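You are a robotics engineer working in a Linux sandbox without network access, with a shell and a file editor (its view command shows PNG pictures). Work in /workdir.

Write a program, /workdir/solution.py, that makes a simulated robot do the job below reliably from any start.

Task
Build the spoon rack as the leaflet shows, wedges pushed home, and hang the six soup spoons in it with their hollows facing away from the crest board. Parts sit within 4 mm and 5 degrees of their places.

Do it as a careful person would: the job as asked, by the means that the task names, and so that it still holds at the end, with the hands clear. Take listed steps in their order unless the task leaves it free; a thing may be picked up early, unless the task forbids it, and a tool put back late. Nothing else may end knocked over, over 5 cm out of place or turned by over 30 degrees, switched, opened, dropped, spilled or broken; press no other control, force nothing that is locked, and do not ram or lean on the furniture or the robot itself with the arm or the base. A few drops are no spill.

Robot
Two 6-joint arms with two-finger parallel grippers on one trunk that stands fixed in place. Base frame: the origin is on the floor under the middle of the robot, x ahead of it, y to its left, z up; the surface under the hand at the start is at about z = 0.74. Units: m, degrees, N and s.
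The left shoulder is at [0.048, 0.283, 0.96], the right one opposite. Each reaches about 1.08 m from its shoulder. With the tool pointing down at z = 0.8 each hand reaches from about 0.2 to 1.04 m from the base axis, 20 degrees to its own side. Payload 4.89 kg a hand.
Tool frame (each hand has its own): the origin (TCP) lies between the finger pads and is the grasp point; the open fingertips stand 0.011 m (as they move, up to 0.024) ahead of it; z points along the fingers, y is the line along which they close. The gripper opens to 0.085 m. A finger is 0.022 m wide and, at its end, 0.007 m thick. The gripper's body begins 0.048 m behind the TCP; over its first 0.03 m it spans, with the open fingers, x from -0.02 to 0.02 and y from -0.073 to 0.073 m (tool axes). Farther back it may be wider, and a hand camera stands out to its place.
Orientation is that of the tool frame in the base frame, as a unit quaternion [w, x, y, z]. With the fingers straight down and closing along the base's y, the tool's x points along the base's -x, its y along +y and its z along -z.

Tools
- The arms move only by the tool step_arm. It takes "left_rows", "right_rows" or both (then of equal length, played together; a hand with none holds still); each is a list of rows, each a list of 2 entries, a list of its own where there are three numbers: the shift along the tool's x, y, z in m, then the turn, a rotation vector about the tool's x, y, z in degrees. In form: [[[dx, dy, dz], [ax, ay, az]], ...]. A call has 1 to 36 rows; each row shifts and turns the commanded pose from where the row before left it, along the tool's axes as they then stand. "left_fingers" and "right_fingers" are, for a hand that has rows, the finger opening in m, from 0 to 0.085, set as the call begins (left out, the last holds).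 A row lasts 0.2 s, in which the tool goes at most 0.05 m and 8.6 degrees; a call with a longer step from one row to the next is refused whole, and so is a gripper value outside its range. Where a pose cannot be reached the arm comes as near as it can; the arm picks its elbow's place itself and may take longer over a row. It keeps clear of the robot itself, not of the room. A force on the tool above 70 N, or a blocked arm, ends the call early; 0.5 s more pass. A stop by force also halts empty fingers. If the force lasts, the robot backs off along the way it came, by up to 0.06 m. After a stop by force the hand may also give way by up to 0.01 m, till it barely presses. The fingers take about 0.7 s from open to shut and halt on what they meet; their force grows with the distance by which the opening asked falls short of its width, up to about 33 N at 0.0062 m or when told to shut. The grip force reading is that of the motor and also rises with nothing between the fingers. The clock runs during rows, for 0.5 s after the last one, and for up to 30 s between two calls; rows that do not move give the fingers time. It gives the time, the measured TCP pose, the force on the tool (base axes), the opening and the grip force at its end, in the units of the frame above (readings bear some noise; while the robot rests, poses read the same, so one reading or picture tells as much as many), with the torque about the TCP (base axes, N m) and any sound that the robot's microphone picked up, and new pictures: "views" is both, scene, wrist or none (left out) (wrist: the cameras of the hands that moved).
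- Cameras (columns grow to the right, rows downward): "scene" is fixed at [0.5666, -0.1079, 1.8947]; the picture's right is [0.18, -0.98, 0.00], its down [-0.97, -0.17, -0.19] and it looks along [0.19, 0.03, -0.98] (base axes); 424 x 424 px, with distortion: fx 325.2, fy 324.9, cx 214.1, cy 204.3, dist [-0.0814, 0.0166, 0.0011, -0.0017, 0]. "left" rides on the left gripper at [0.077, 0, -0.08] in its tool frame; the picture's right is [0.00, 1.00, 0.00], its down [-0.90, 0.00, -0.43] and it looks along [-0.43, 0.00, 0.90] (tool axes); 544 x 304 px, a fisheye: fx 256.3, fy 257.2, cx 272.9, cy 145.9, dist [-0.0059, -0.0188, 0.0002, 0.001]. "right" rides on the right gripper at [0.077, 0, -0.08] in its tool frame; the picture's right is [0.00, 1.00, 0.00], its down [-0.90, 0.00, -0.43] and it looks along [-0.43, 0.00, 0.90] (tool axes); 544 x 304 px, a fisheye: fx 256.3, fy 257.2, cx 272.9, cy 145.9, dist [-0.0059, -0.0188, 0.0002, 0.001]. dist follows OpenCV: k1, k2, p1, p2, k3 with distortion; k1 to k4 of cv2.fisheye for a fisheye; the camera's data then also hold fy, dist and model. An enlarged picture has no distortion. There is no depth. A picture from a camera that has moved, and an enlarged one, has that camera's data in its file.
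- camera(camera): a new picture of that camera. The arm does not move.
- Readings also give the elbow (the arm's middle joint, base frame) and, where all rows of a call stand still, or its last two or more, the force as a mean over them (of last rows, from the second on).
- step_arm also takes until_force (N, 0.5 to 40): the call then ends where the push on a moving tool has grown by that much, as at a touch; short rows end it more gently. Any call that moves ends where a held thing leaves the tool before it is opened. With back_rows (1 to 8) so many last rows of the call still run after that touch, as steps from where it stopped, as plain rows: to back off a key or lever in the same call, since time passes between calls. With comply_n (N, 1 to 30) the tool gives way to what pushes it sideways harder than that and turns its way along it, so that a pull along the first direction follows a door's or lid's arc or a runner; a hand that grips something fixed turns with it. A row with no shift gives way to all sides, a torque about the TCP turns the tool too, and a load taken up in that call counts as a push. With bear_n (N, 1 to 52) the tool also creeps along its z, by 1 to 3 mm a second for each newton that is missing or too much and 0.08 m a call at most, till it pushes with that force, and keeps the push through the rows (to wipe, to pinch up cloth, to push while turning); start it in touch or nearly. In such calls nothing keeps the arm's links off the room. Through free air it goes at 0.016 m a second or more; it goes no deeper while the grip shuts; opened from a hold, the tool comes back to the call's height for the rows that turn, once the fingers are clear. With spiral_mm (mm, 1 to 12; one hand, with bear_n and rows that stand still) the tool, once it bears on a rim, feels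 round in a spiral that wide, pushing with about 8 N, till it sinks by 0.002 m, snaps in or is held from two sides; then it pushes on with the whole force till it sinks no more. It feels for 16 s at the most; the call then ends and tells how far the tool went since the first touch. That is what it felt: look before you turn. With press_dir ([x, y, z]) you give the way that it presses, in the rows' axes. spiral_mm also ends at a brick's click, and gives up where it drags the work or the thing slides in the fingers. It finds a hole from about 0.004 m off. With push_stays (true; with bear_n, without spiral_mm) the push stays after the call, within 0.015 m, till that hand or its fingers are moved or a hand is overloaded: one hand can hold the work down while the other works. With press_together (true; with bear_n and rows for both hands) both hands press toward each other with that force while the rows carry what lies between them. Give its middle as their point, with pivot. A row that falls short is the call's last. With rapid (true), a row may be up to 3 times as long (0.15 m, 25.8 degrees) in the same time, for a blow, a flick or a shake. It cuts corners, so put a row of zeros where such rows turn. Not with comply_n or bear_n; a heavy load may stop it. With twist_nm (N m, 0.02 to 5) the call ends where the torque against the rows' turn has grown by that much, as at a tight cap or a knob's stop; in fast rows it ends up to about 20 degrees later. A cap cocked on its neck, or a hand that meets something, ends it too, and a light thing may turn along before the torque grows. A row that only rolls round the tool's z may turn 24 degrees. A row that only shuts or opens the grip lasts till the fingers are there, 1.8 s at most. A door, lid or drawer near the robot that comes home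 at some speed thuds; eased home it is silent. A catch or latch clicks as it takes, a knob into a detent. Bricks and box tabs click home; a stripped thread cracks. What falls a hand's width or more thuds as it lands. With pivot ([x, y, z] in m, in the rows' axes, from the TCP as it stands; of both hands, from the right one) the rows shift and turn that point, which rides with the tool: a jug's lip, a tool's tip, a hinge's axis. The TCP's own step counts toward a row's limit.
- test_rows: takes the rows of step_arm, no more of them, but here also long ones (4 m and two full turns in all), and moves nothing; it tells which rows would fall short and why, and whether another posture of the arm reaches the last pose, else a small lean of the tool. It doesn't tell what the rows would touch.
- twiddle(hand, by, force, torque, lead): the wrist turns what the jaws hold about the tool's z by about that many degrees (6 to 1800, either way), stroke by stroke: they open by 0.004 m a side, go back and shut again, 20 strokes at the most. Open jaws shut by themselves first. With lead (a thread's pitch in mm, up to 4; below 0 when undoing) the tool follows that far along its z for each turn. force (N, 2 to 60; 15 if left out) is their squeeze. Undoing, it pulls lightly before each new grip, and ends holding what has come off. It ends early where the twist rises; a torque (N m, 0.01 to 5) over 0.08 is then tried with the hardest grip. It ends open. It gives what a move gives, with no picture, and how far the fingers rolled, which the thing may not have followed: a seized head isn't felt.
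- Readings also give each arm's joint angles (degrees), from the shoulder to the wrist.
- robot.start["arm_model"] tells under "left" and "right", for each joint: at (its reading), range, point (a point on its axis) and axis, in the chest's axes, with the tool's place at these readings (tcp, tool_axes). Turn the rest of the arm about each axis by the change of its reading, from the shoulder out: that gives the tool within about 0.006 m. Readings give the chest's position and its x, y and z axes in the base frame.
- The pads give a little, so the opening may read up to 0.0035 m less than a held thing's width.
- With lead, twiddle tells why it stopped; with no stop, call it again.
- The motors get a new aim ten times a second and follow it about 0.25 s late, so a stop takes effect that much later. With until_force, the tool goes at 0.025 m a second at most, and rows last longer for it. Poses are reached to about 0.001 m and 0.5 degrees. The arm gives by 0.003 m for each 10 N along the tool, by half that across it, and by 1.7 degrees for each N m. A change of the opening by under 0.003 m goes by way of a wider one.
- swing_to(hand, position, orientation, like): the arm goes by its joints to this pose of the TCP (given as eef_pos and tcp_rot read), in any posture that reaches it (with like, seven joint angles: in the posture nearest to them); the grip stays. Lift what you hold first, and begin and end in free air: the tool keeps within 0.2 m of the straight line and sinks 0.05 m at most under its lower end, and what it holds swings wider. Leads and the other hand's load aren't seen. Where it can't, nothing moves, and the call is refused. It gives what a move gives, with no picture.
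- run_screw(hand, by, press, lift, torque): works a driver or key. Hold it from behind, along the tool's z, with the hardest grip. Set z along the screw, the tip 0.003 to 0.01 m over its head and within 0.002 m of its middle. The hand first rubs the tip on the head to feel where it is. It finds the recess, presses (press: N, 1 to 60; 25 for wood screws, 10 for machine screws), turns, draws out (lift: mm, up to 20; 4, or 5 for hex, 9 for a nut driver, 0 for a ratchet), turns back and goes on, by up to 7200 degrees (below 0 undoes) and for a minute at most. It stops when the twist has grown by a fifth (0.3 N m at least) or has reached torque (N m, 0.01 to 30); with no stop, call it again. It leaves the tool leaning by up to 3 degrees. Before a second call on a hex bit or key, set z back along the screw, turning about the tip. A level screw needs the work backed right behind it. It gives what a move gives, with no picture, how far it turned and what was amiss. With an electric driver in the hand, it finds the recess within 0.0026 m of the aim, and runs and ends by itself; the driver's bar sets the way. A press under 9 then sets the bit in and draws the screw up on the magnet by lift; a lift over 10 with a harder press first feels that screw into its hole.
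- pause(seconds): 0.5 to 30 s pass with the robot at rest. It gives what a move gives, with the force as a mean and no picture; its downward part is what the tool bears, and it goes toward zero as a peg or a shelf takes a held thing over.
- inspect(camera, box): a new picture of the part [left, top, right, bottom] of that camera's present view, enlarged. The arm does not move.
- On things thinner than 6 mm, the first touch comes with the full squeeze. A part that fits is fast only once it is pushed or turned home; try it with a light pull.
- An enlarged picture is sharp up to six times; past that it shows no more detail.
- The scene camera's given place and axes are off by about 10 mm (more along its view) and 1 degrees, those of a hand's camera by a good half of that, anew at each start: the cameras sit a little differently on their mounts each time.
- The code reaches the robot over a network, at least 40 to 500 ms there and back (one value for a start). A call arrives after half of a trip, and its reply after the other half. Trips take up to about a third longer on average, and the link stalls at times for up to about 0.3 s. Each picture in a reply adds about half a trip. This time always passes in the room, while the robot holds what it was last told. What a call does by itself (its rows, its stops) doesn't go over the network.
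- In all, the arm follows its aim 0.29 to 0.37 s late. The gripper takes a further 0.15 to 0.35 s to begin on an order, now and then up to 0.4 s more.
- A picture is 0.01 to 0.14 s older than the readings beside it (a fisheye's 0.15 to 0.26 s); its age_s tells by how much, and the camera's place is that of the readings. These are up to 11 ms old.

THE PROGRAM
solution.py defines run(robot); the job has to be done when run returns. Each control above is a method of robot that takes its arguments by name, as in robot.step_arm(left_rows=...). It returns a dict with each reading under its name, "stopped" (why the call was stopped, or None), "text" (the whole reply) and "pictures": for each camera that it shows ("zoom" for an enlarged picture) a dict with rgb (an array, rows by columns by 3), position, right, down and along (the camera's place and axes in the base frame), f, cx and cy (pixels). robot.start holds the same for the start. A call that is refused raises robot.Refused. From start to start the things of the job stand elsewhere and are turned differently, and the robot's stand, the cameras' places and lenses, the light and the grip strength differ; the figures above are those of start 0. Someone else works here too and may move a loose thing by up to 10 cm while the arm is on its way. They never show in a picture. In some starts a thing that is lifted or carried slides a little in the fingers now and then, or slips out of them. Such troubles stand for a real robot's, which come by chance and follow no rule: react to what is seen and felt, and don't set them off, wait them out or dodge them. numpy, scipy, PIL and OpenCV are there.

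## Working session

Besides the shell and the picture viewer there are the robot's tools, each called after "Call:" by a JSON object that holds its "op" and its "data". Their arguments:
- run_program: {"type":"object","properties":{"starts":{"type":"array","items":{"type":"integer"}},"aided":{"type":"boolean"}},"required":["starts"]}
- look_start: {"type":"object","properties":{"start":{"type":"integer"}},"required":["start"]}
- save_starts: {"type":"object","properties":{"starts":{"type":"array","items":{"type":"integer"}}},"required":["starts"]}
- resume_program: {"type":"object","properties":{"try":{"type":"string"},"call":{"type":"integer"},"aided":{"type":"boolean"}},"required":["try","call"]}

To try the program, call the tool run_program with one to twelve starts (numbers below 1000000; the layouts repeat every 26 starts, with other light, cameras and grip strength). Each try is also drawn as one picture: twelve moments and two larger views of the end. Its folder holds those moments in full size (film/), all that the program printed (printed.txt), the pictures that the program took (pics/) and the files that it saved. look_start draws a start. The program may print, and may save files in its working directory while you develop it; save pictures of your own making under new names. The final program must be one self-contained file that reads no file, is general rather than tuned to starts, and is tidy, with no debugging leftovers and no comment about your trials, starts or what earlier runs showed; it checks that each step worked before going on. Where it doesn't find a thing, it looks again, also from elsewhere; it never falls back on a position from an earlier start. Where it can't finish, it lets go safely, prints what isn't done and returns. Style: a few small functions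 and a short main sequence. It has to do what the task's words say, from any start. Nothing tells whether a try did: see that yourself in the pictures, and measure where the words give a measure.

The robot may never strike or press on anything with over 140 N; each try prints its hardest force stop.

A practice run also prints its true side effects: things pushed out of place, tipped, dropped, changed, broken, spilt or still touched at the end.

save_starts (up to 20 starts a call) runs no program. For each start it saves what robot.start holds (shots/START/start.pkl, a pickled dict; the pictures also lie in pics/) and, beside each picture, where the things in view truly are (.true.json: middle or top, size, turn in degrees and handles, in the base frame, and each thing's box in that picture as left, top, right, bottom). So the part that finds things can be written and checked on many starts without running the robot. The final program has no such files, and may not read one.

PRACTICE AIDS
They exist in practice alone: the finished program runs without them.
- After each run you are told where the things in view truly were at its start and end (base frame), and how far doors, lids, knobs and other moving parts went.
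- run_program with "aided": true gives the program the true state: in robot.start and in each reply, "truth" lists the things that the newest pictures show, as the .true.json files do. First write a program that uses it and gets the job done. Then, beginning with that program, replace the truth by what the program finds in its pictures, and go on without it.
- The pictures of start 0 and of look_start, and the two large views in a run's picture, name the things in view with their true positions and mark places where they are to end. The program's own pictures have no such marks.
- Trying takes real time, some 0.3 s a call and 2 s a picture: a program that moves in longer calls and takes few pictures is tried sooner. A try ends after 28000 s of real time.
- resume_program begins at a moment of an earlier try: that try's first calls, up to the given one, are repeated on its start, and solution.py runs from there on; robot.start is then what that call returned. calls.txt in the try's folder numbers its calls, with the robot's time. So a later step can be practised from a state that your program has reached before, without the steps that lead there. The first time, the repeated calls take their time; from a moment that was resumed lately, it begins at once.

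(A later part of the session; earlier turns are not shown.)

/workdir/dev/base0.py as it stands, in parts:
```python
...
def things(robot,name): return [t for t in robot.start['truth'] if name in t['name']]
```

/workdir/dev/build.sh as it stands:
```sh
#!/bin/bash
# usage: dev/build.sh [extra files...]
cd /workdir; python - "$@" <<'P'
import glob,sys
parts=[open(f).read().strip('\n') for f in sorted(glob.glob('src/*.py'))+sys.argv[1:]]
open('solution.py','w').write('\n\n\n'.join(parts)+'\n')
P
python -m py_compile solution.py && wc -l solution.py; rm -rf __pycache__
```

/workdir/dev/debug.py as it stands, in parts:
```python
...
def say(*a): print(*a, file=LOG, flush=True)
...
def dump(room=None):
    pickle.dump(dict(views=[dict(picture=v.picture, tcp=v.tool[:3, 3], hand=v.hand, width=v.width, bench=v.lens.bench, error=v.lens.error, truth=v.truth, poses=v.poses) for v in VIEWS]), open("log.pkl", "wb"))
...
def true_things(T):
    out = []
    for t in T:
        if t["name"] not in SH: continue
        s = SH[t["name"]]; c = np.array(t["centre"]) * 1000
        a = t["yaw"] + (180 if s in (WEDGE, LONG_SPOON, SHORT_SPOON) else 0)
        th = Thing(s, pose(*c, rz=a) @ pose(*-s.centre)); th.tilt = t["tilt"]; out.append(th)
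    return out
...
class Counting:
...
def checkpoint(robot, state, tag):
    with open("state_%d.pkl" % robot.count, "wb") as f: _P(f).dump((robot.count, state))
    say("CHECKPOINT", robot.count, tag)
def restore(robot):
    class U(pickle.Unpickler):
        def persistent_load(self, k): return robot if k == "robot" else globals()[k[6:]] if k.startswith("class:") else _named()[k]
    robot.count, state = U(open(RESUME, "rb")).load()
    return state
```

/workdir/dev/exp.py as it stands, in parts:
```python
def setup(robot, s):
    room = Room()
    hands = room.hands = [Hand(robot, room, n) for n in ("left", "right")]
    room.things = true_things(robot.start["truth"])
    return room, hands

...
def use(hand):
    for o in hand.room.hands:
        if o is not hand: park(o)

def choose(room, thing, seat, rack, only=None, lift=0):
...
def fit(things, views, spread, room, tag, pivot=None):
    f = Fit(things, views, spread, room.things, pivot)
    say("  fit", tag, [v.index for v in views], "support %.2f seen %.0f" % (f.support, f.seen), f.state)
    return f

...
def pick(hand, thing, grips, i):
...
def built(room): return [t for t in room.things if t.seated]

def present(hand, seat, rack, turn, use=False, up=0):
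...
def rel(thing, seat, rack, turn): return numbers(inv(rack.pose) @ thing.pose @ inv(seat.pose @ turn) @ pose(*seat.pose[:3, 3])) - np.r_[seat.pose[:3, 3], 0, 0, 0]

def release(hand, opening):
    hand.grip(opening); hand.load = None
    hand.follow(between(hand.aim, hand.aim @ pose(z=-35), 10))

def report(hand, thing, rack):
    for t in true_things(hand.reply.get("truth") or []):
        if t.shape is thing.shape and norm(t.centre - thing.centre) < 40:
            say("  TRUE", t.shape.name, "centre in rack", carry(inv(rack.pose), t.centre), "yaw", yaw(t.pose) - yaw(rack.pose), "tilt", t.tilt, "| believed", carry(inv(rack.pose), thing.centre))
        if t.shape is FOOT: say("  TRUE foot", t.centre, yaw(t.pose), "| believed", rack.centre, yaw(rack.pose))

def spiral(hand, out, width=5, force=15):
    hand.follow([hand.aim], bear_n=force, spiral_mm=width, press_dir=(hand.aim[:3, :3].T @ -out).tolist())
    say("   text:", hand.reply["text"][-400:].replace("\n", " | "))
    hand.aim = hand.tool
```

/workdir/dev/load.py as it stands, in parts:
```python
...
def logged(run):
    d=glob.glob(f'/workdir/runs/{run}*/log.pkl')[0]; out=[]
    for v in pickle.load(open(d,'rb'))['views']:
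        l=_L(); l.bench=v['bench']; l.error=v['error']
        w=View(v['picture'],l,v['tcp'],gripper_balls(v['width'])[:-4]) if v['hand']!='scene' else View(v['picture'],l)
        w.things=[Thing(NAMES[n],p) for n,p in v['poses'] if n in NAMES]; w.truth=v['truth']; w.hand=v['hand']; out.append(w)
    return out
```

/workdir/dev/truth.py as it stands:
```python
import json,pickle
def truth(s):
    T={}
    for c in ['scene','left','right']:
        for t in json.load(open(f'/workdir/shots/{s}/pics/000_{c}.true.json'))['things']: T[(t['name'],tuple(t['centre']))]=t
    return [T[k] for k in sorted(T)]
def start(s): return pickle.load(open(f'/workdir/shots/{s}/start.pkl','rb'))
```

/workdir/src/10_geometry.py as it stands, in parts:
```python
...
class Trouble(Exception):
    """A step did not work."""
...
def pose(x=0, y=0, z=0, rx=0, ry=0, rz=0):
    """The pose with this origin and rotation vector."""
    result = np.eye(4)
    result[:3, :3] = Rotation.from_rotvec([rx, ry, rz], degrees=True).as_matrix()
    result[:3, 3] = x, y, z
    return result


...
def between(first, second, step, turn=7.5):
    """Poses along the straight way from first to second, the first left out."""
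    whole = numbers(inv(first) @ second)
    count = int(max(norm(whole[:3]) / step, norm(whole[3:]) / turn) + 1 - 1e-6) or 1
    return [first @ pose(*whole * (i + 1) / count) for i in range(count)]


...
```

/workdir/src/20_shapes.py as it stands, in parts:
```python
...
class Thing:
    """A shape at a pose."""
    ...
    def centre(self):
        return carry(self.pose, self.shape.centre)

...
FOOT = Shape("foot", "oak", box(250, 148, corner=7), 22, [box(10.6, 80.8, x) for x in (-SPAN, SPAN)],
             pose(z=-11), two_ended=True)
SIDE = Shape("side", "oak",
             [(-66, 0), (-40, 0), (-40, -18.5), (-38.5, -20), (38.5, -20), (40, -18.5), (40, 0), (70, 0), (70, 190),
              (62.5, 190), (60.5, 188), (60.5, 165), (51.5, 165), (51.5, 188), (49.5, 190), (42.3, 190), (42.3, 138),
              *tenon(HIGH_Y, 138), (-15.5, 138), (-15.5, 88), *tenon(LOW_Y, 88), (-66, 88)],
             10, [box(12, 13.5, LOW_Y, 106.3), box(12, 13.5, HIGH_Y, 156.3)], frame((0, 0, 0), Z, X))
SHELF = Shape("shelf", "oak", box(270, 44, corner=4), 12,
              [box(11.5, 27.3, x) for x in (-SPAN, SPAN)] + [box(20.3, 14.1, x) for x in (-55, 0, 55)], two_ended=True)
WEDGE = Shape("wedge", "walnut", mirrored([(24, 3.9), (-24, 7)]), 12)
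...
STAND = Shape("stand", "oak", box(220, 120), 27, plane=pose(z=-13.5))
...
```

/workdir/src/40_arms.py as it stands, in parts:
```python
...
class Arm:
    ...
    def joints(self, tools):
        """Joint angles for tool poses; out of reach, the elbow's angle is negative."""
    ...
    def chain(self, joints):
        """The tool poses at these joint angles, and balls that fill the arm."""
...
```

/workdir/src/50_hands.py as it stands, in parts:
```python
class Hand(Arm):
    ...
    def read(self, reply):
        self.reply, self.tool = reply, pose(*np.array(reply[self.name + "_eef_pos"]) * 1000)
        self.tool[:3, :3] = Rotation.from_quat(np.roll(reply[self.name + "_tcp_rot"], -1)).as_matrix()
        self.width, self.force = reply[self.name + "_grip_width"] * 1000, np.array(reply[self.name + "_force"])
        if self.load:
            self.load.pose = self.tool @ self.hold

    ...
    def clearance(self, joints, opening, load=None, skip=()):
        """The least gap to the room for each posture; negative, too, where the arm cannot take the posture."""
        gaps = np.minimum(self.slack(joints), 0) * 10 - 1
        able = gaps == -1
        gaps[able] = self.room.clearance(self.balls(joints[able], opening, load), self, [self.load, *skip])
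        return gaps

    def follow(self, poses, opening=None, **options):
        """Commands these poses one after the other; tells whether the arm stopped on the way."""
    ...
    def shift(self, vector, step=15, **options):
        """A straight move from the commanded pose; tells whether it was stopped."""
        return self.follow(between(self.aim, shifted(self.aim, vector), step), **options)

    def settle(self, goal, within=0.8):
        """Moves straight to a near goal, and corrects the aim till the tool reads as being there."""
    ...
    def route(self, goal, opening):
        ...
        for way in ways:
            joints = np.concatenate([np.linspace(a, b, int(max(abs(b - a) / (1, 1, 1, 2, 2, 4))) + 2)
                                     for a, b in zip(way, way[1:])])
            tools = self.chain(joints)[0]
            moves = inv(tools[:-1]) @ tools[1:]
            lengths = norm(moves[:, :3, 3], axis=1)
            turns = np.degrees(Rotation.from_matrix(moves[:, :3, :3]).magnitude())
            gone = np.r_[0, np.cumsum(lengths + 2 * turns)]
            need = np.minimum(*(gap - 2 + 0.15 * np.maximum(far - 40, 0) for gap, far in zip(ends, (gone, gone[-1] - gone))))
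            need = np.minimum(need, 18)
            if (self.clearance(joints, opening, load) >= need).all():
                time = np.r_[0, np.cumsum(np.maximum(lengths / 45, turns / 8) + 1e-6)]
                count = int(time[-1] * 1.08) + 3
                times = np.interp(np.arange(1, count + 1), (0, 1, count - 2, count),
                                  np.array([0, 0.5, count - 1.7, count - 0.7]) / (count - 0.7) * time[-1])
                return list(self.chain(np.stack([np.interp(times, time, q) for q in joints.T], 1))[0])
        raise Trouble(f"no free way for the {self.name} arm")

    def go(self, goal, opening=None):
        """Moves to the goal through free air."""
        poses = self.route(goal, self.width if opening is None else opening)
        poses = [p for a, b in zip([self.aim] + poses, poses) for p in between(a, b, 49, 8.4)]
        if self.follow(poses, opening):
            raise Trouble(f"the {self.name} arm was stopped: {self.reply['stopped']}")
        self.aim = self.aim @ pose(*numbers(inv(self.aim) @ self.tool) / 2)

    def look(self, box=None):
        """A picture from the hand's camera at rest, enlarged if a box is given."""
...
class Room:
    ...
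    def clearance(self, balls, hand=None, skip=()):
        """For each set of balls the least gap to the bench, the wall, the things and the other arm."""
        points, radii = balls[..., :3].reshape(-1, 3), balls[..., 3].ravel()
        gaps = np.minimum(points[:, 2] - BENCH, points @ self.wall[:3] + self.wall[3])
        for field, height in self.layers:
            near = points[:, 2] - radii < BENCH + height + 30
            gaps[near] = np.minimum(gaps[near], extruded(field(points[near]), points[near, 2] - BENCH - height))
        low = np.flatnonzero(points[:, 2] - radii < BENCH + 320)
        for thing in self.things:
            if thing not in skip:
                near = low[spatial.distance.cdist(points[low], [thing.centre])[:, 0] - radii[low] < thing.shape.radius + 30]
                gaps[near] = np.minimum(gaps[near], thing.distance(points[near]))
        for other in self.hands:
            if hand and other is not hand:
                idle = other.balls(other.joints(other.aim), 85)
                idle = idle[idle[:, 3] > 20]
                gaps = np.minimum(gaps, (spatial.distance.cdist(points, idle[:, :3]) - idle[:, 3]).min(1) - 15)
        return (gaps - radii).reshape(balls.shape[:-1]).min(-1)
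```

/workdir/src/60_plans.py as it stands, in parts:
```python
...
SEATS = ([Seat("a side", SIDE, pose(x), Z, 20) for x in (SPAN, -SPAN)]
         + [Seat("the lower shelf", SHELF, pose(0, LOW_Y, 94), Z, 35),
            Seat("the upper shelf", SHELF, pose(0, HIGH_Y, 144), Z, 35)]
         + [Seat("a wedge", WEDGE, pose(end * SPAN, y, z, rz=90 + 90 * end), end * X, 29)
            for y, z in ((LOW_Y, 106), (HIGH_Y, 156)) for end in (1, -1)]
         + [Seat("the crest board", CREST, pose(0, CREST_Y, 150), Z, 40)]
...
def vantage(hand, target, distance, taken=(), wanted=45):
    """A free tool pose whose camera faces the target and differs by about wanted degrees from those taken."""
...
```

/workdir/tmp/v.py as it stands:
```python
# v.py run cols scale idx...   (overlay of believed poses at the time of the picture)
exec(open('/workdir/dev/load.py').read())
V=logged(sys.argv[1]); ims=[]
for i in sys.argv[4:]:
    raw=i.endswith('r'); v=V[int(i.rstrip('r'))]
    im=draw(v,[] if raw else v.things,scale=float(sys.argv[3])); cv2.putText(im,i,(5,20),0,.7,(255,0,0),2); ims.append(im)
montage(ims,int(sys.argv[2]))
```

View /workdir/tmp/a.png

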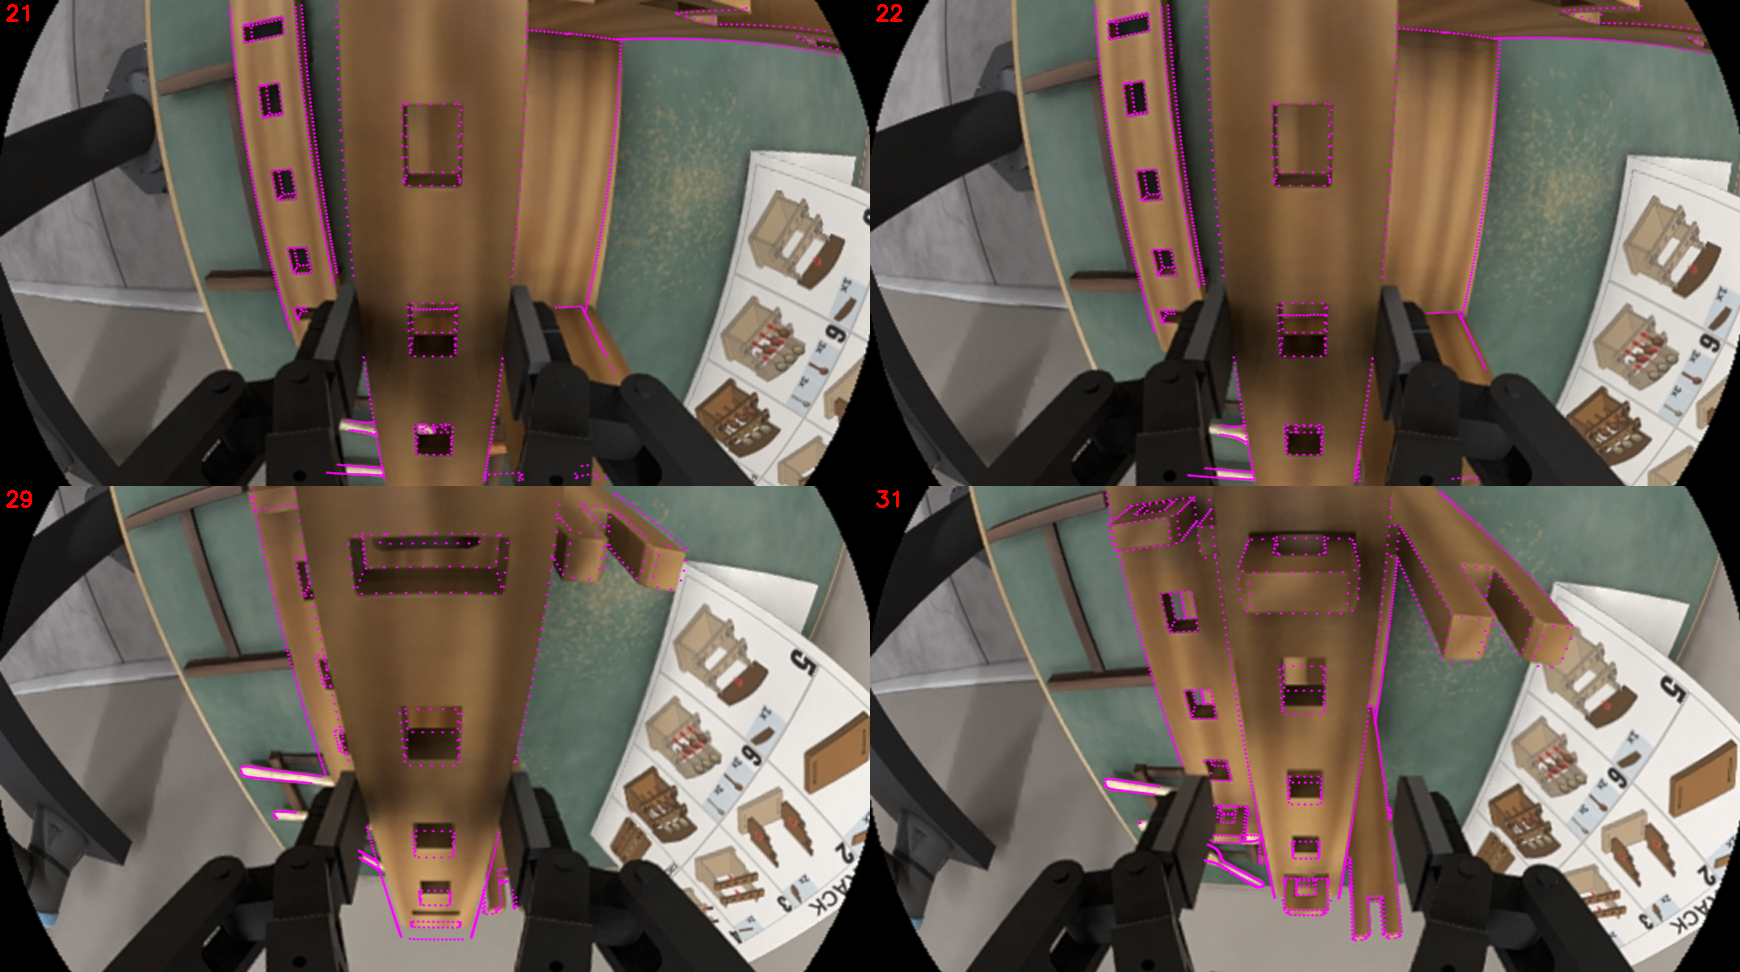

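```bash
cd /workdir && cat > tmp/tr.py <<'E'
exec(open('/workdir/dev/load.py').read())
V=logged(sys.argv[1]); last=None
for i,v in enumerate(V):
    cur=[(t['centre'],t['yaw'],t['tilt']) for t in v.truth or [] if sys.argv[2] in t['name']]
    if cur!=last: print(i,cur)
    last=cur
E
python tmp/tr.py 010 foot; python tmp/tr.py 010 shelf | tail -14; python tmp/v.py 010 3 1.1 16 17 18 19 20 21
```

```text
0 [([0.837, -0.022, 0.751], -92.0, 0)]
21 [([0.842, -0.024, 0.751], -90.0, 0)]
0 [([0.625, -0.018, 0.76], -89.0, 0), ([0.7, -0.016, 0.76], -89.0, 0)]
20 [([0.626, -0.017, 0.792], -89.0, 0), ([0.7, -0.016, 0.76], -89.0, 0)]
21 [([0.798, -0.021, 0.902], -92.0, 1), ([0.7, -0.016, 0.76], -89.0, 0)]
22 [([0.8, -0.022, 0.895], -92.0, 0), ([0.7, -0.016, 0.76], -89.0, 0)]
23 [([0.802, -0.024, 0.856], -90.0, 0), ([0.7, -0.016, 0.76], -89.0, 0)]
28 [([0.802, -0.024, 0.856], -90.0, 0), ([0.699, -0.016, 0.792], -89.0, 0)]
29 [([0.802, -0.024, 0.856], -90.0, 0), ([0.856, -0.023, 0.95], -92.0, 2)]
30 [([0.802, -0.024, 0.856], -90.0, 0), ([0.856, -0.024, 0.94], -91.0, 2)]
31 [([0.802, -0.024, 0.856], -90.0, 0), ([0.856, -0.024, 0.906], -90.0, 0)]
```

View /workdir/tmp/a.png

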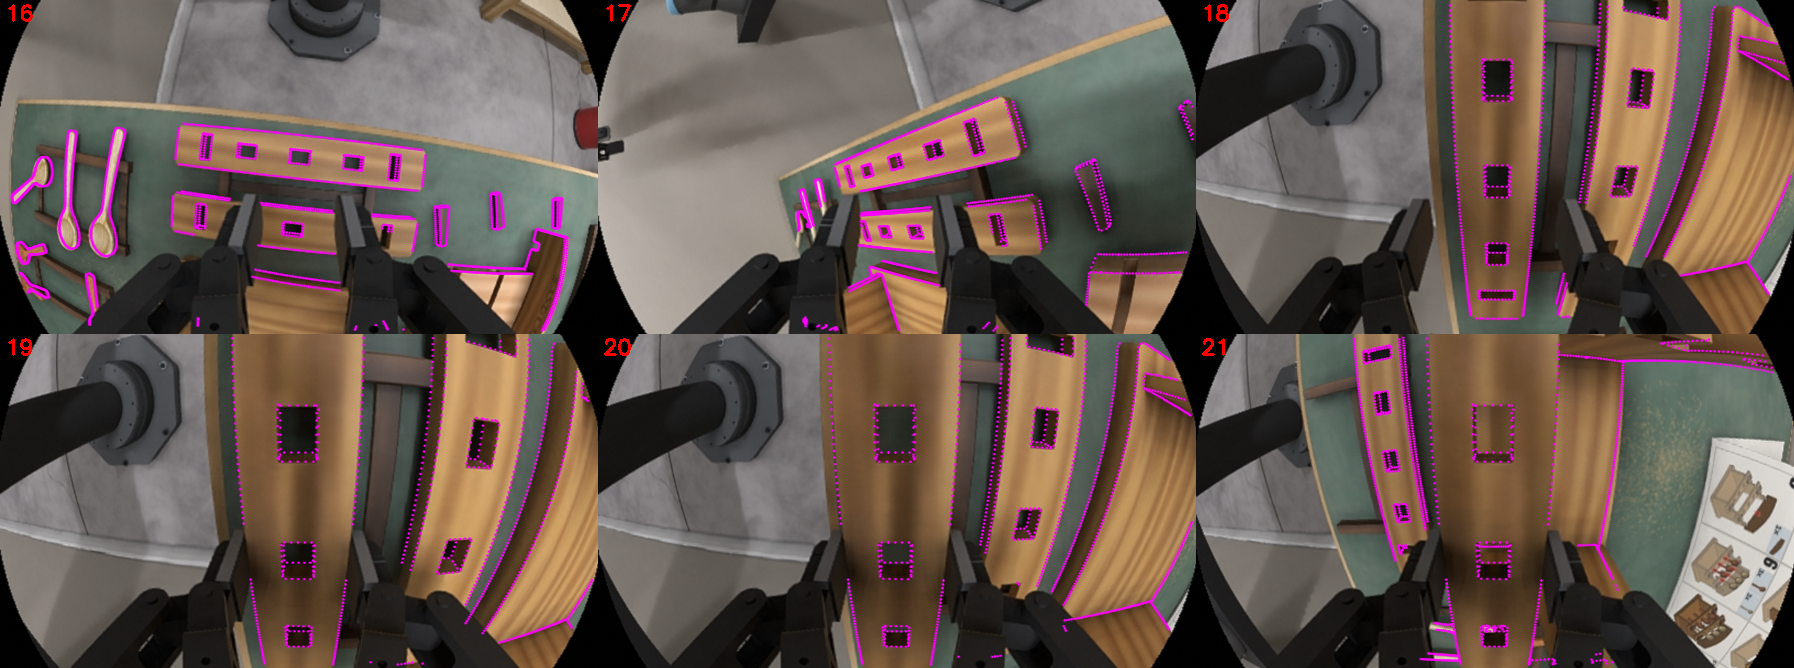

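```bash
cd /workdir && python - <<'E'
s=open('/workdir/src/50_hands.py').read()
a=s.index("            need = np.minimum(*(gap"); b=s.index("        raise Trouble(f\"no free way")
s=s[:a]+'''            need = np.minimum(*(gap - 2 + 0.2 * np.maximum(far - 40, 0) for gap, far in zip(ends, (gone, gone[-1] - gone))))
            gaps = self.clearance(joints, opening, load)
            if (gaps >= np.minimum(need, 24)).all():
                pace = np.min(np.clip(0.7 * gaps, 7, 70) + 0.3 * abs(gone - gone[:, None]), 1)
                time = np.r_[0, np.cumsum(np.max([lengths / 46, turns / 8, np.diff(gone) / pace[1:]], 0) + 1e-6)]
                times = np.linspace(0, time[-1], int(time[-1]) + 2)[1:]
                return list(self.chain(np.stack([np.interp(times, time, q) for q in joints.T], 1))[0])
'''+s[b:]
s=s.replace("thing.shape.radius + 30]","thing.shape.radius + 60]").replace("BENCH + height + 30","BENCH + height + 60").replace("BENCH + 320","BENCH + 330")
open('/workdir/src/50_hands.py','w').write(s)
E
cat > dev/e2.py <<'E'
RESUME = "/workdir/runs/010_start4/state_94.pkl"
def run(robot):
    robot = Counting(robot)
    room = restore(robot); L, R = room.hands
    for h in room.hands: h.read(robot.start)
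    try:
        rack = [t for t in room.things if t.shape is FOOT][0]
        views = []
        for _ in range(2):
            L.go(vantage(L, rack.centre + 90 * Z, 280, views)); views.append(L.look())
        fit(built(room), views, (2, 2, .01, .01, .01, 1), room, "rack"); report(L, rack, rack)
        for t in built(room)[1:]:
            p = t.pose; fit([t], views, (1, 1, 1, .5, .5, .5), room, t.shape.name); t.pose = p
        wedges = [t for t in room.things if t.shape is WEDGE]
        for seat in (SEATS[5], SEATS[7]):
            say("==", seat.name)
            options = [(choose(room, w, seat, rack), w) for w in wedges if not w.seated]
            (_, hand, grips, i, turn, *_), thing = min(options, key=lambda o: o[0][0])
            use(hand); pick(hand, thing, grips, i)
            out = present(hand, seat, rack, turn, use=True, up=4)
            hand.shift(-Z * 9, 2, until_force=2.5)
            say("  down", rel(thing, seat, rack, turn)); hand.look()
            checkpoint(robot, room, "wedge at eye")
            hand.shift(-out * (seat.depth + 3 + 10), 3, until_force=5)
            say("  in", rel(thing, seat, rack, turn)); hand.look(); report(hand, thing, rack)
            release(hand, grips.opening); thing.seated = True
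            view = hand.look()
            fit([thing], [view], (3, 1, .5, 1, 1, 2), room, "after"); say("  after", rel(thing, seat, rack, turn)); report(hand, thing, rack)
            checkpoint(robot, room, seat.name)
    finally:
        dump()
E
dev/build.sh dev/debug.py dev/exp.py dev/e2.py
```

```text
983 solution.py
```

Call:
{"op": "resume_program", "data": {"try": "010_start4", "call": 94, "aided": true}}

```text
start 4: the program ran to its end; ended at 307 s after 60 calls; force stops 1, the hardest at 74 N; side effects: none; picture: runs/011_start4/film.png
truly, at the start (base frame, m): rack foot middle [0.837, -0.022, 0.751], turned -92.0 degrees; rack side middle [0.798, 0.181, 0.852], turned -95.0 degrees; rack side middle [0.805, 0.261, 0.852], turned -95.0 degrees; rack shelf middle [0.625, -0.018, 0.76], turned -89.0 degrees; wedge middle [0.685, 0.162, 0.746], turned -169.0 degrees; wedge middle [0.66, 0.403, 0.746], turned -166.0 degrees; rack shelf middle [0.7, -0.016, 0.76], turned -89.0 degrees; wedge middle [0.661, 0.25, 0.746], turned 20.0 degrees; wedge middle [0.913, 0.452, 0.746], turned 40.0 degrees; crest board middle [0.81, 0.341, 0.791], turned -5.0 degrees; short cherry soup spoon middle [0.89, -0.296, 0.76], turned 0.0 degrees; short cherry soup spoon middle [0.936, -0.5, 0.756], turned -80.0 degrees; short cherry soup spoon middle [0.848, -0.471, 0.76], turned -67.0 degrees; long ash soup spoon middle [0.702, -0.253, 0.76], turned -8.0 degrees; long ash soup spoon middle [0.713, -0.337, 0.76], turned 0.0 degrees; long ash soup spoon middle [0.728, -0.473, 0.75], turned 120.0 degrees
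truly, at the end (base frame, m): rack foot middle [0.841, -0.053, 0.751], turned -90.0 degrees; rack side middle [0.844, -0.153, 0.847], turned -90.0 degrees; rack side middle [0.842, 0.047, 0.847], turned -90.0 degrees; rack shelf middle [0.705, 0.072, 0.765], turned -103.0 degrees; wedge middle [0.801, 0.106, 0.746], turned 127.0 degrees; wedge middle [0.81, 0.126, 0.746], turned -46.0 degrees; rack shelf middle [0.742, 0.018, 0.754], turned -92.0 degrees; wedge middle [0.661, 0.25, 0.746], turned 20.0 degrees; crest board middle [0.811, 0.342, 0.791], turned -6.0 degrees; short cherry soup spoon middle [0.89, -0.296, 0.76], turned 0.0 degrees; short cherry soup spoon middle [0.936, -0.5, 0.756], turned -80.0 degrees; short cherry soup spoon middle [0.848, -0.471, 0.76], turned -67.0 degrees; long ash soup spoon middle [0.702, -0.253, 0.76], turned -8.0 degrees; long ash soup spoon middle [0.713, -0.337, 0.76], turned 0.0 degrees; long ash soup spoon middle [0.728, -0.473, 0.75], turned 120.0 degrees; slotted block middle [0.804, 0.263, 0.754], turned -96.0 degrees
```

```bash
cd /workdir; cut -c1-210 runs/011_start4/log.txt | grep -v option
```

```text
  l t190 n6   at [799.   -2.7 965.5] err [ -0.77   6.37 -47.94] 2.77 F [-0.9 -0.3  0.8] w58.1 g0  
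  l t194 n11   at [ 759.  -105.7  948.6] err [ -0.4    2.04 -26.8 ] 1.35 F [ 0.8 -0.4  1.1] w58.1 g0  
  fit rack [0, 1] support 0.46 seen 2030 [-2.44 -2.75  0.    0.   -0.   -2.16]
  TRUE foot centre in rack [ -0.22  -0.03 -11.  ] yaw -0.4406953844075616 tilt 0 | believed [  0.  -0. -11.]
  TRUE foot [839. -22. 751.] -92.99999999999999 | believed [839.02 -22.22 751.  ] -92.55930461559242
  fit side [0, 1] support 0.74 seen 287 [ 0.14 -0.52  0.35  0.38 -0.1   0.14]
  fit side [0, 1] support 0.79 seen 443 [ 0.14 -0.25  0.31  0.2   0.24 -0.15]
  fit shelf [0, 1] support 0.38 seen 529 [-0.62 -2.7   0.84  0.12 -0.07 -0.1 ]
  fit shelf [0, 1] support 0.30 seen 656 [-0.16  1.97  0.94 -0.56 -0.12  0.62]
== a wedge
  l t202 n14   at [658.8 125.  797.5] err [ 2.35  4.21 -9.11] 0.72 F [0.4 0.  0.1] w58.1 g0  
  l t206 n10   at [647.8 150.  807.1] err [-1.59  1.84 -7.65] 0.42 F [-0.1  0.  -0.7] w58.1 g0  
  fit locate wedge [2, 3] support 0.47 seen 137 [ 0.38 -0.18  0.61 -0.81 -0.44 -0.14]
  l t212 n14 open 29.0  at [626.5 149.6 790.1] err [-0.13 -1.66 -1.1 ] 0.27 F [-0.1  0.8  1.4] w28.8 g0  
  fit pregrasp [2, 3, 4] support 0.50 seen 167 [ 0.03 -0.02 -0.14  0.1  -0.3  -0.23]
  l t215 n3   at [645.4 155.4 774.9] err [ 0.54  0.28 -1.18] 0.41 F [-0.5  0.   0.1] w28.8 g0  
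  l t216 n1   at [644.3 155.3 774.9] err [-0.09  0.74 -1.65] 0.40 F [0.2 0.  0.2] w28.8 g0  
  l t217 n3  {'until_force': 8} at [654.  157.9 766.4] err [-0.27  1.58 -1.89] 0.41 F [-0.3  0.2 -0.6] w28.8 g0  
  l t218 n1   at [657.  156.  765.4] err [-0.18  0.82 -1.92] 0.32 F [-2.1  0.3  0. ] w28.8 g0  
  l t220 n1 open 0.0  at [657.2 156.1 765.8] err [ 0.02  0.92 -1.52] 0.13 F [0.5 0.1 1.3] w14.1 g31  
  l t223 n4   at [657.7 155.9 797.7] err [ 0.52  0.72 -1.62] 0.27 F [ 0.2 -0.2 -0.5] w14.1 g31  
  fit in hand [6] support 0.66 seen 16 [ 0.1  -0.    0.32  0.03 -0.77 -0.02]
  l t232 n30   at [806.4 149.5 896.6] err [-0.23  0.43 -3.1 ] 0.19 F [-0.8 -0.2  0.2] w14.1 g31  
  fit in hand [7] support 0.81 seen 18 [ 0.27 -0.12  0.44  0.5  -3.31 -0.01]
  fit rack [7] support 0.80 seen 368 [ 0.15 -0.22 -0.    0.   -0.   -0.23]
  l t235 n2   at [806.5 139.6 892.7] err [-0.38 -0.28 -1.05] 0.14 F [ 0.1  0.5 -0.5] w14.1 g32  
  l t236 n1   at [807.9 140.  893.1] err [ 0.83 -0.29 -0.3 ] 0.25 F [-0.6  0.4  0.3] w14.1 g31  
  l t238 n1   at [807.1 140.6 891.5] err [ 0.71  0.2  -1.36] 0.17 F [ 0.4  0.2 -0.3] w14.1 g31  
  l t239 n1   at [807.1 140.5 892.7] err [ 0.91  0.34 -0.58] 0.28 F [-0.1 -0.5 -0.9] w14.1 g31  
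  l t242 n5  {'until_force': 2.5} at [806.3 141.4 884.3] err [0.11 1.24 0.02] 0.28 F [ 0.3 -0.5  0.7] w14.1 g31  
  down [-33.2   -0.65  -3.92   0.01   0.05  -0.24]
CHECKPOINT 121 wedge at eye
  l t247 n14  {'until_force': 5} at [804.3  99.2 884.3] err [0.15 0.99 0.02] 0.33 F [-1.1  3.5 -0.3] w14.1 g30  
  in [ 9.02 -0.55 -3.96  0.08  0.12 -0.21]
  TRUE foot [841. -52. 751.] -89.99999999999999 | believed [838.79 -22.36 751.  ] -92.79005909448612
  TRUE wedge centre in rack [-93.51 -40.38 100.  ] yaw 0.7900590944861392 tilt 4 | believed [-90.98 -40.53 102.04]
  l t250 n1 open 29.0  at [804.3  98.  883.7] err [ 0.15 -0.21 -0.58] 0.25 F [-0.3 -0.5 -0.5] w28.7 g0  
  l t251 n4   at [806.8 123.  908.2] err [ 1.69 -0.59 -0.16] 0.33 F [ 0.3  0.2 -0.2] w28.7 g0  
  fit after [11] support 0.15 seen 17 [ 1.16  0.07  0.15  0.01  0.14 -0.24]
  after [11.39 -0.4  -4.4   0.06  0.23 -0.38]
  TRUE foot [841. -52. 751.] -89.99999999999999 | believed [838.79 -22.36 751.  ] -92.79005909448612
CHECKPOINT 126 a wedge
== a wedge
  l t258 n23   at [680.5 398.  821.7] err [-1.31 -0.56  0.26] 0.35 F [ 0.7 -0.3 -0.4] w28.7 g0  
  l t263 n12   at [653.8 366.4 814.8] err [-0.38  1.16  0.05] 0.13 F [-0.7 -0.2 -0.5] w28.7 g0  
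  fit locate wedge [12, 13] support 0.82 seen 112 [ 0.57  0.18  0.23 -0.93  0.24  0.19]
  l t267 n8 open 29.0  at [635.1 396.6 805.8] err [ 2.42 -0.7  -0.97] 0.21 F [-0.4  0.1  0.5] w28.7 g0  
  fit pregrasp [12, 13, 14] support 0.85 seen 166 [ 0.03  0.02  0.11 -0.2   0.03 -0.04]
  l t270 n3   at [636.  398.9 784. ] err [0.47 0.37 0.09] 0.19 F [0.1 0.1 0.3] w28.7 g0  
  l t272 n1   at [636.6 398.2 783.4] err [0.56 0.23 0.03] 0.31 F [ 0.4  0.5 -0.3] w28.7 g0  
  l t273 n3  {'until_force': 8} at [638.1 398.1 772.1] err [-0.1  -0.18  1.55] 0.31 F [-0.1 -0.1  0.5] w28.7 g0  
  l t274 n1   at [640.3 398.4 767.2] err [ 0.77 -0.26  1.28] 0.21 F [0.3 0.  0.2] w28.7 g0  
  l t276 n1 open 0.0  at [640.3 398.4 767.1] err [ 0.77 -0.26  1.18] 0.21 F [ 0.6 -0.2 -0.4] w14.3 g31  
  l t279 n4   at [638.7 398.1 799.2] err [-0.83 -0.56  1.28] 0.21 F [0.  0.6 0.4] w14.3 g31  
  fit in hand [16] support 0.82 seen 36 [ 0.36  0.09  0.31 -0.22 -0.03 -0.27]
  l t287 n27   at [862.2 138.8 951.7] err [1.06 0.13 1.04] 0.21 F [0.4 0.2 0.1] w14.3 g30  
  fit in hand [17] support 0.77 seen 33 [ 0.88  0.16  1.01 -0.3   0.51 -0.37]
  fit rack [17] support 0.25 seen 431 [-1.31 -0.14 -0.   -0.    0.    0.49]
  l t290 n2   at [858.7 130.4 944.2] err [0.26 0.35 0.02] 0.29 F [ 0.6 -0.3 -0.3] w14.3 g31  
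  l t291 n1   at [859.3 130.4 945.6] err [0.53 0.28 1.68] 0.19 F [ 0.4 -0.2  0.2] w14.3 g31  
  l t292 n1   at [858.4 130.4 944.1] err [-0.29  0.21  1.25] 0.25 F [-0.3 -0.4 -0.5] w14.3 g31  
  l t293 n1   at [859.5 130.3 943.2] err [0.36 0.05 0.52] 0.36 F [-0.2  0.5  1.1] w14.3 g31  
  l t296 n5  {'until_force': 2.5} at [859.7 130.1 934.1] err [ 0.56 -0.15  0.42] 0.36 F [ 0.2 -0.2 -0.3] w14.3 g31  
  down [-31.59   0.47  -5.7   -0.16  -0.06  -0.08]
CHECKPOINT 149 wedge at eye
  l t301 n14  {'until_force': 5} at [857.9  88.8 934.9] err [0.44 0.52 1.22] 0.29 F [0.1 4.1 0.9] w14.3 g31  
  in [ 9.65  0.36 -4.98 -0.08  0.18 -0.07]
  TRUE foot [841. -53. 751.] -89.99999999999999 | believed [838.71 -21.05 751.  ] -92.30412822952194
  TRUE wedge centre in rack [-91.71  14.62 152.  ] yaw 0.3041282295219503 tilt 0 | believed [-90.26  14.95 150.91]
  l t304 n1 open 29.0  at [857.   87.6 934.7] err [-0.46 -0.68  1.02] 0.27 F [ 0.1  0.3 -0.1] w29.5 g0  
  l t306 n4   at [858.5  94.5 968.8] err [ 0.71 -0.11  0.7 ] 0.26 F [ 0.  -1.1 -0.2] w29.5 g0  
  fit after [21] support 0.38 seen 28 [ 0.13 -1.59  0.03  0.11 -0.01 -1.  ]
  after [11.01 -1.88 -5.17  0.51  0.18 -1.03]
  TRUE foot [841. -53. 751.] -89.99999999999999 | believed [838.71 -21.05 751.  ] -92.30412822952194
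CHECKPOINT 154 a wedge
```

```bash
cd /workdir && python tmp/v.py 011 2 1.2 0r 1r; sed -n 66,74p runs/010_start4/calls.txt; sed -n 66,74p runs/011_start4/calls.txt;  sed -n 92,97p runs/011_start4/calls.txt
```

```text
66 123.2 s step_arm
67 124.3 s step_arm
68 126.2 s step_arm
69 130.2 s step_arm
70 131.7 s step_arm
71 133.4 s step_arm
72 134.5 s step_arm
73 137.5 s step_arm
74 138.6 s step_arm
66 119.0 s step_arm
67 120.1 s step_arm
68 123.6 s step_arm
69 136.5 s step_arm
70 138.3 s step_arm
71 140.0 s step_arm
72 141.1 s step_arm
73 144.1 s step_arm
74 145.1 s step_arm
92 184.4 s step_arm
93 186.1 s step_arm
94 187.1 s step_arm
95 189.6 s step_arm
96 190.7 s step_arm
97 194.2 s step_arm
```

View /workdir/tmp/a.png

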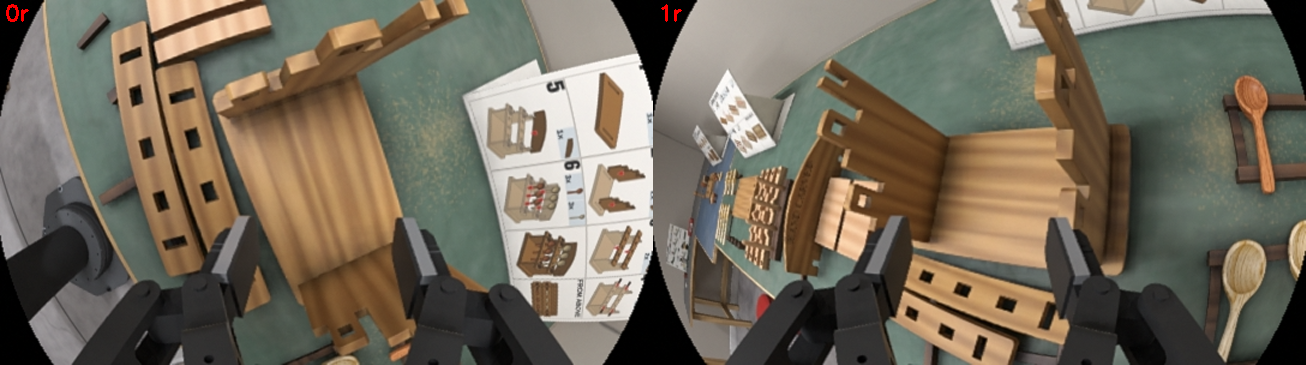

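```bash
cd /workdir
cat > dev/e3.py <<'E'
def run(robot):
    robot = Counting(robot)
    room, (L, R) = setup(robot, 4)
    room.wall = np.array([0, 1, 0, 660.])
    try:
        rack = [t for t in room.things if t.shape is FOOT][0]; rack.seated = True
        sides = sorted([t for t in room.things if t.shape is SIDE], key=lambda t: t.centre[1])
        room.things.append(Thing(STAND, sides[1].pose.copy()))
        L.lens.error = np.array([2.46, 3.18, -3.81, 0.52, -0.56, -0.26, -0.43]); R.lens.error = np.array([-3.67, -0.53, -2.17, 0.48, 0.44, -0.09, -0.11])
        rack.pose = pose(837.55, -22.16, 762, rz=-92.05)
        def best(seat, only=None, lift=0):
            options = [(choose(room, w, seat, rack, only, lift), w) for w in room.things if w.shape is seat.shape and not w.seated]
            (cost, hand, grips, i, turn, *_), thing = min(options, key=lambda o: o[0][0])
            say("==", seat.name, cost, hand.name, grips.width, grips.poses[i][:3, 2], grips.poses[i][:3, 0], thing.centre)
            return cost, hand, grips, i, turn, thing
        def survey(hand, thing, seat, turn, n=2):
            views = []
            for _ in range(n):
                hand.go(vantage(hand, thing.centre, 170, views)); views.append(hand.look())
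            fit([t for t in built(room) if t is not thing], views, (2, 2, .01, .01, .01, 1), room, "rack")
            fit([thing], views, (4, 1, 1, 1, 1, 2) if thing.shape is WEDGE else (3, 2, 2, 8, 3, 3), room, "it"); say("  now", rel(thing, seat, rack, turn)); report(hand, thing, rack)
        def board(seat):
            cost, hand, grips, i, turn, thing = best(seat)
            use(hand); pick(hand, thing, grips, i)
            out = present(hand, seat, rack, turn, use=seat.shape is SHELF)
            hand.shift(-out * (seat.depth + 3 + 8), 4, until_force=10)
            say("  in", rel(thing, seat, rack, turn))
            if rel(thing, seat, rack, turn)[2] > 4:
                spiral(hand, out); say("  in", rel(thing, seat, rack, turn))
                hand.shift(-out * (rel(thing, seat, rack, turn)[2] + 8), 4, until_force=10); say("  in", rel(thing, seat, rack, turn))
            release(hand, grips.opening); thing.seated = True
            view = hand.look()
            fit([thing], [view], (1.5, 1.5, 1.5, 1, 1, 1), room, "after"); say("  after", rel(thing, seat, rack, turn)); report(hand, thing, rack)
            thing.pose = rack.pose @ seat.pose
        for seat in SEATS[:4]: board(seat)
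        for seat in (SEATS[5], SEATS[7]):
            cost, hand, grips, i, turn, thing = best(seat)
            use(hand); pick(hand, thing, grips, i)
            out = present(hand, seat, rack, turn, up=4)
            hand.shift(-Z * 8, 2, until_force=2)
            say("  down", rel(thing, seat, rack, turn)); hand.look()
            for k in range(6):
                stopped = hand.shift(-out * (14 if k == 0 else 5), 3, until_force=3)
                say("  in", rel(thing, seat, rack, turn))
                if stopped: break
            hand.look(); report(hand, thing, rack)
            held = hand.tool
            release(hand, grips.opening); thing.seated = True
            survey(hand, thing, seat, turn)
            # push on the head with shut fingers
            G = grips.poses[i]
            at = thing.pose @ pose(-24 - 13 + 18 - 6) @ G
            hand.go(at @ pose(z=-30), 0); hand.settle(at)
            for k in range(5):
                hand.shift(-out * 5, 2); say("  pushed; finger moved", -(hand.tool[:3, 3] - at[:3, 3]) @ out)
            hand.shift(out * 6); hand.follow(between(hand.aim, hand.aim @ pose(z=-35), 10), 40)
            for t in true_things(hand.look().truth):
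                if t.shape is FOOT:
                    m = t.pose @ inv(rack.pose)
                    for b in built(room): b.pose = m @ b.pose
            survey(hand, thing, seat, turn)
        board(SEATS[8])
        for seat, gi in zip((SEATS[9], SEATS[10], SEATS[11], SEATS[12], SEATS[13]), (0, 0, 1, 0, 1)):
            cost, hand, grips, i, turn, thing = best(seat, lambda h, g, p: g == gi, 35)
            if cost > 50: cost, hand, grips, i, turn, thing = best(seat, None, 35)
            if cost > 50: continue
            use(hand); pick(hand, thing, grips, i)
            out = present(hand, seat, rack, turn, use=True)
            lift = 0 if grips.width > 20 and seat.pose[0, 3] == 0 else 35
            hand.shift(-out * (seat.depth + 3 - lift), 5, until_force=3)
            say("  in", rel(thing, seat, rack, turn)); hand.look(); report(hand, thing, rack)
            release(hand, grips.width + 8); thing.seated = True; thing.pose = rack.pose @ seat.pose
            survey(hand, thing, seat, turn)
    finally:
        dump()
E
dev/build.sh dev/debug.py dev/exp.py dev/e3.py
```

```text
1027 solution.py
```

Call:
{"op": "run_program", "data": {"starts": [4], "aided": true}}

```text
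start 4: the program crashed; ended at 503 s after 247 calls; force stops 0; side effects: rack long0 is still touched; picture: runs/012_start4/film.png
truly, at the start (base frame, m): rack foot middle [0.837, -0.022, 0.751], turned -92.0 degrees; rack side middle [0.798, 0.181, 0.852], turned -95.0 degrees; rack side middle [0.805, 0.261, 0.852], turned -95.0 degrees; rack shelf middle [0.625, -0.018, 0.76], turned -89.0 degrees; wedge middle [0.685, 0.162, 0.746], turned -169.0 degrees; wedge middle [0.66, 0.403, 0.746], turned -166.0 degrees; rack shelf middle [0.7, -0.016, 0.76], turned -89.0 degrees; wedge middle [0.661, 0.25, 0.746], turned 20.0 degrees; wedge middle [0.913, 0.452, 0.746], turned 40.0 degrees; crest board middle [0.81, 0.341, 0.791], turned -5.0 degrees; short cherry soup spoon middle [0.89, -0.296, 0.76], turned 0.0 degrees; short cherry soup spoon middle [0.936, -0.5, 0.756], turned -80.0 degrees; short cherry soup spoon middle [0.848, -0.471, 0.76], turned -67.0 degrees; long ash soup spoon middle [0.702, -0.253, 0.76], turned -8.0 degrees; long ash soup spoon middle [0.713, -0.337, 0.76], turned 0.0 degrees; long ash soup spoon middle [0.728, -0.473, 0.75], turned 120.0 degrees
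truly, at the end (base frame, m): rack foot middle [0.848, -0.036, 0.751], turned -90.0 degrees; rack side middle [0.85, -0.135, 0.847], turned -90.0 degrees; rack side middle [0.849, 0.065, 0.847], turned -90.0 degrees; rack shelf middle [0.807, -0.036, 0.856], turned -90.0 degrees; wedge middle [0.803, 0.093, 0.868], turned 85.0 degrees; wedge middle [0.871, 0.128, 0.746], turned -135.0 degrees; rack shelf middle [0.699, -0.014, 0.76], turned -90.0 degrees; wedge middle [0.661, 0.25, 0.746], turned 20.0 degrees; wedge middle [0.913, 0.452, 0.746], turned 40.0 degrees; crest board middle [0.904, -0.035, 0.956], turned -90.0 degrees; short cherry soup spoon middle [0.89, -0.296, 0.76], turned 0.0 degrees; short cherry soup spoon middle [0.936, -0.5, 0.756], turned -80.0 degrees; short cherry soup spoon middle [0.848, -0.471, 0.76], turned -67.0 degrees; long ash soup spoon middle [0.829, -0.034, 0.924], turned -178.0 degrees; long ash soup spoon middle [0.713, -0.337, 0.76], turned 0.0 degrees; long ash soup spoon middle [0.728, -0.473, 0.75], turned 120.0 degrees
Traceback (most recent call last):
  File "solution.py", line 1025, in run
    survey(hand, thing, seat, turn)
    ~~~~~~^^^^^^^^^^^^^^^^^^^^^^^^^
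  File "solution.py", line 971, in survey
    hand.go(vantage(hand, thing.centre, 170, views)); views.append(hand.look())
    ~~~~~~~^^^^^^^^^^^^^^^^^^^^^^^^^^^^^^^^^^^^^^^^^
  File "solution.py", line 656, in go
    poses = self.route(goal, self.width if opening is None else opening)
  File "solution.py", line 625, in route
    start, end = self.joints(self.aim), self.joints(goal)
                                        ~~~~~~~~~~~^^^^^^
  File "solution.py", line 520, in joints
    x, _, z, origin = np.moveaxis((self.mirror @ tools @ self.mirror)[..., :3, :], -1, 0)
                                   ~~~~~~~~~~~~^~~~~~~
ValueError: matmul: Input operand 1 does not have enough dimensions (has 0, gufunc core with signature (n?,k),(k,m?)->(n?,m?) requires 1)
```

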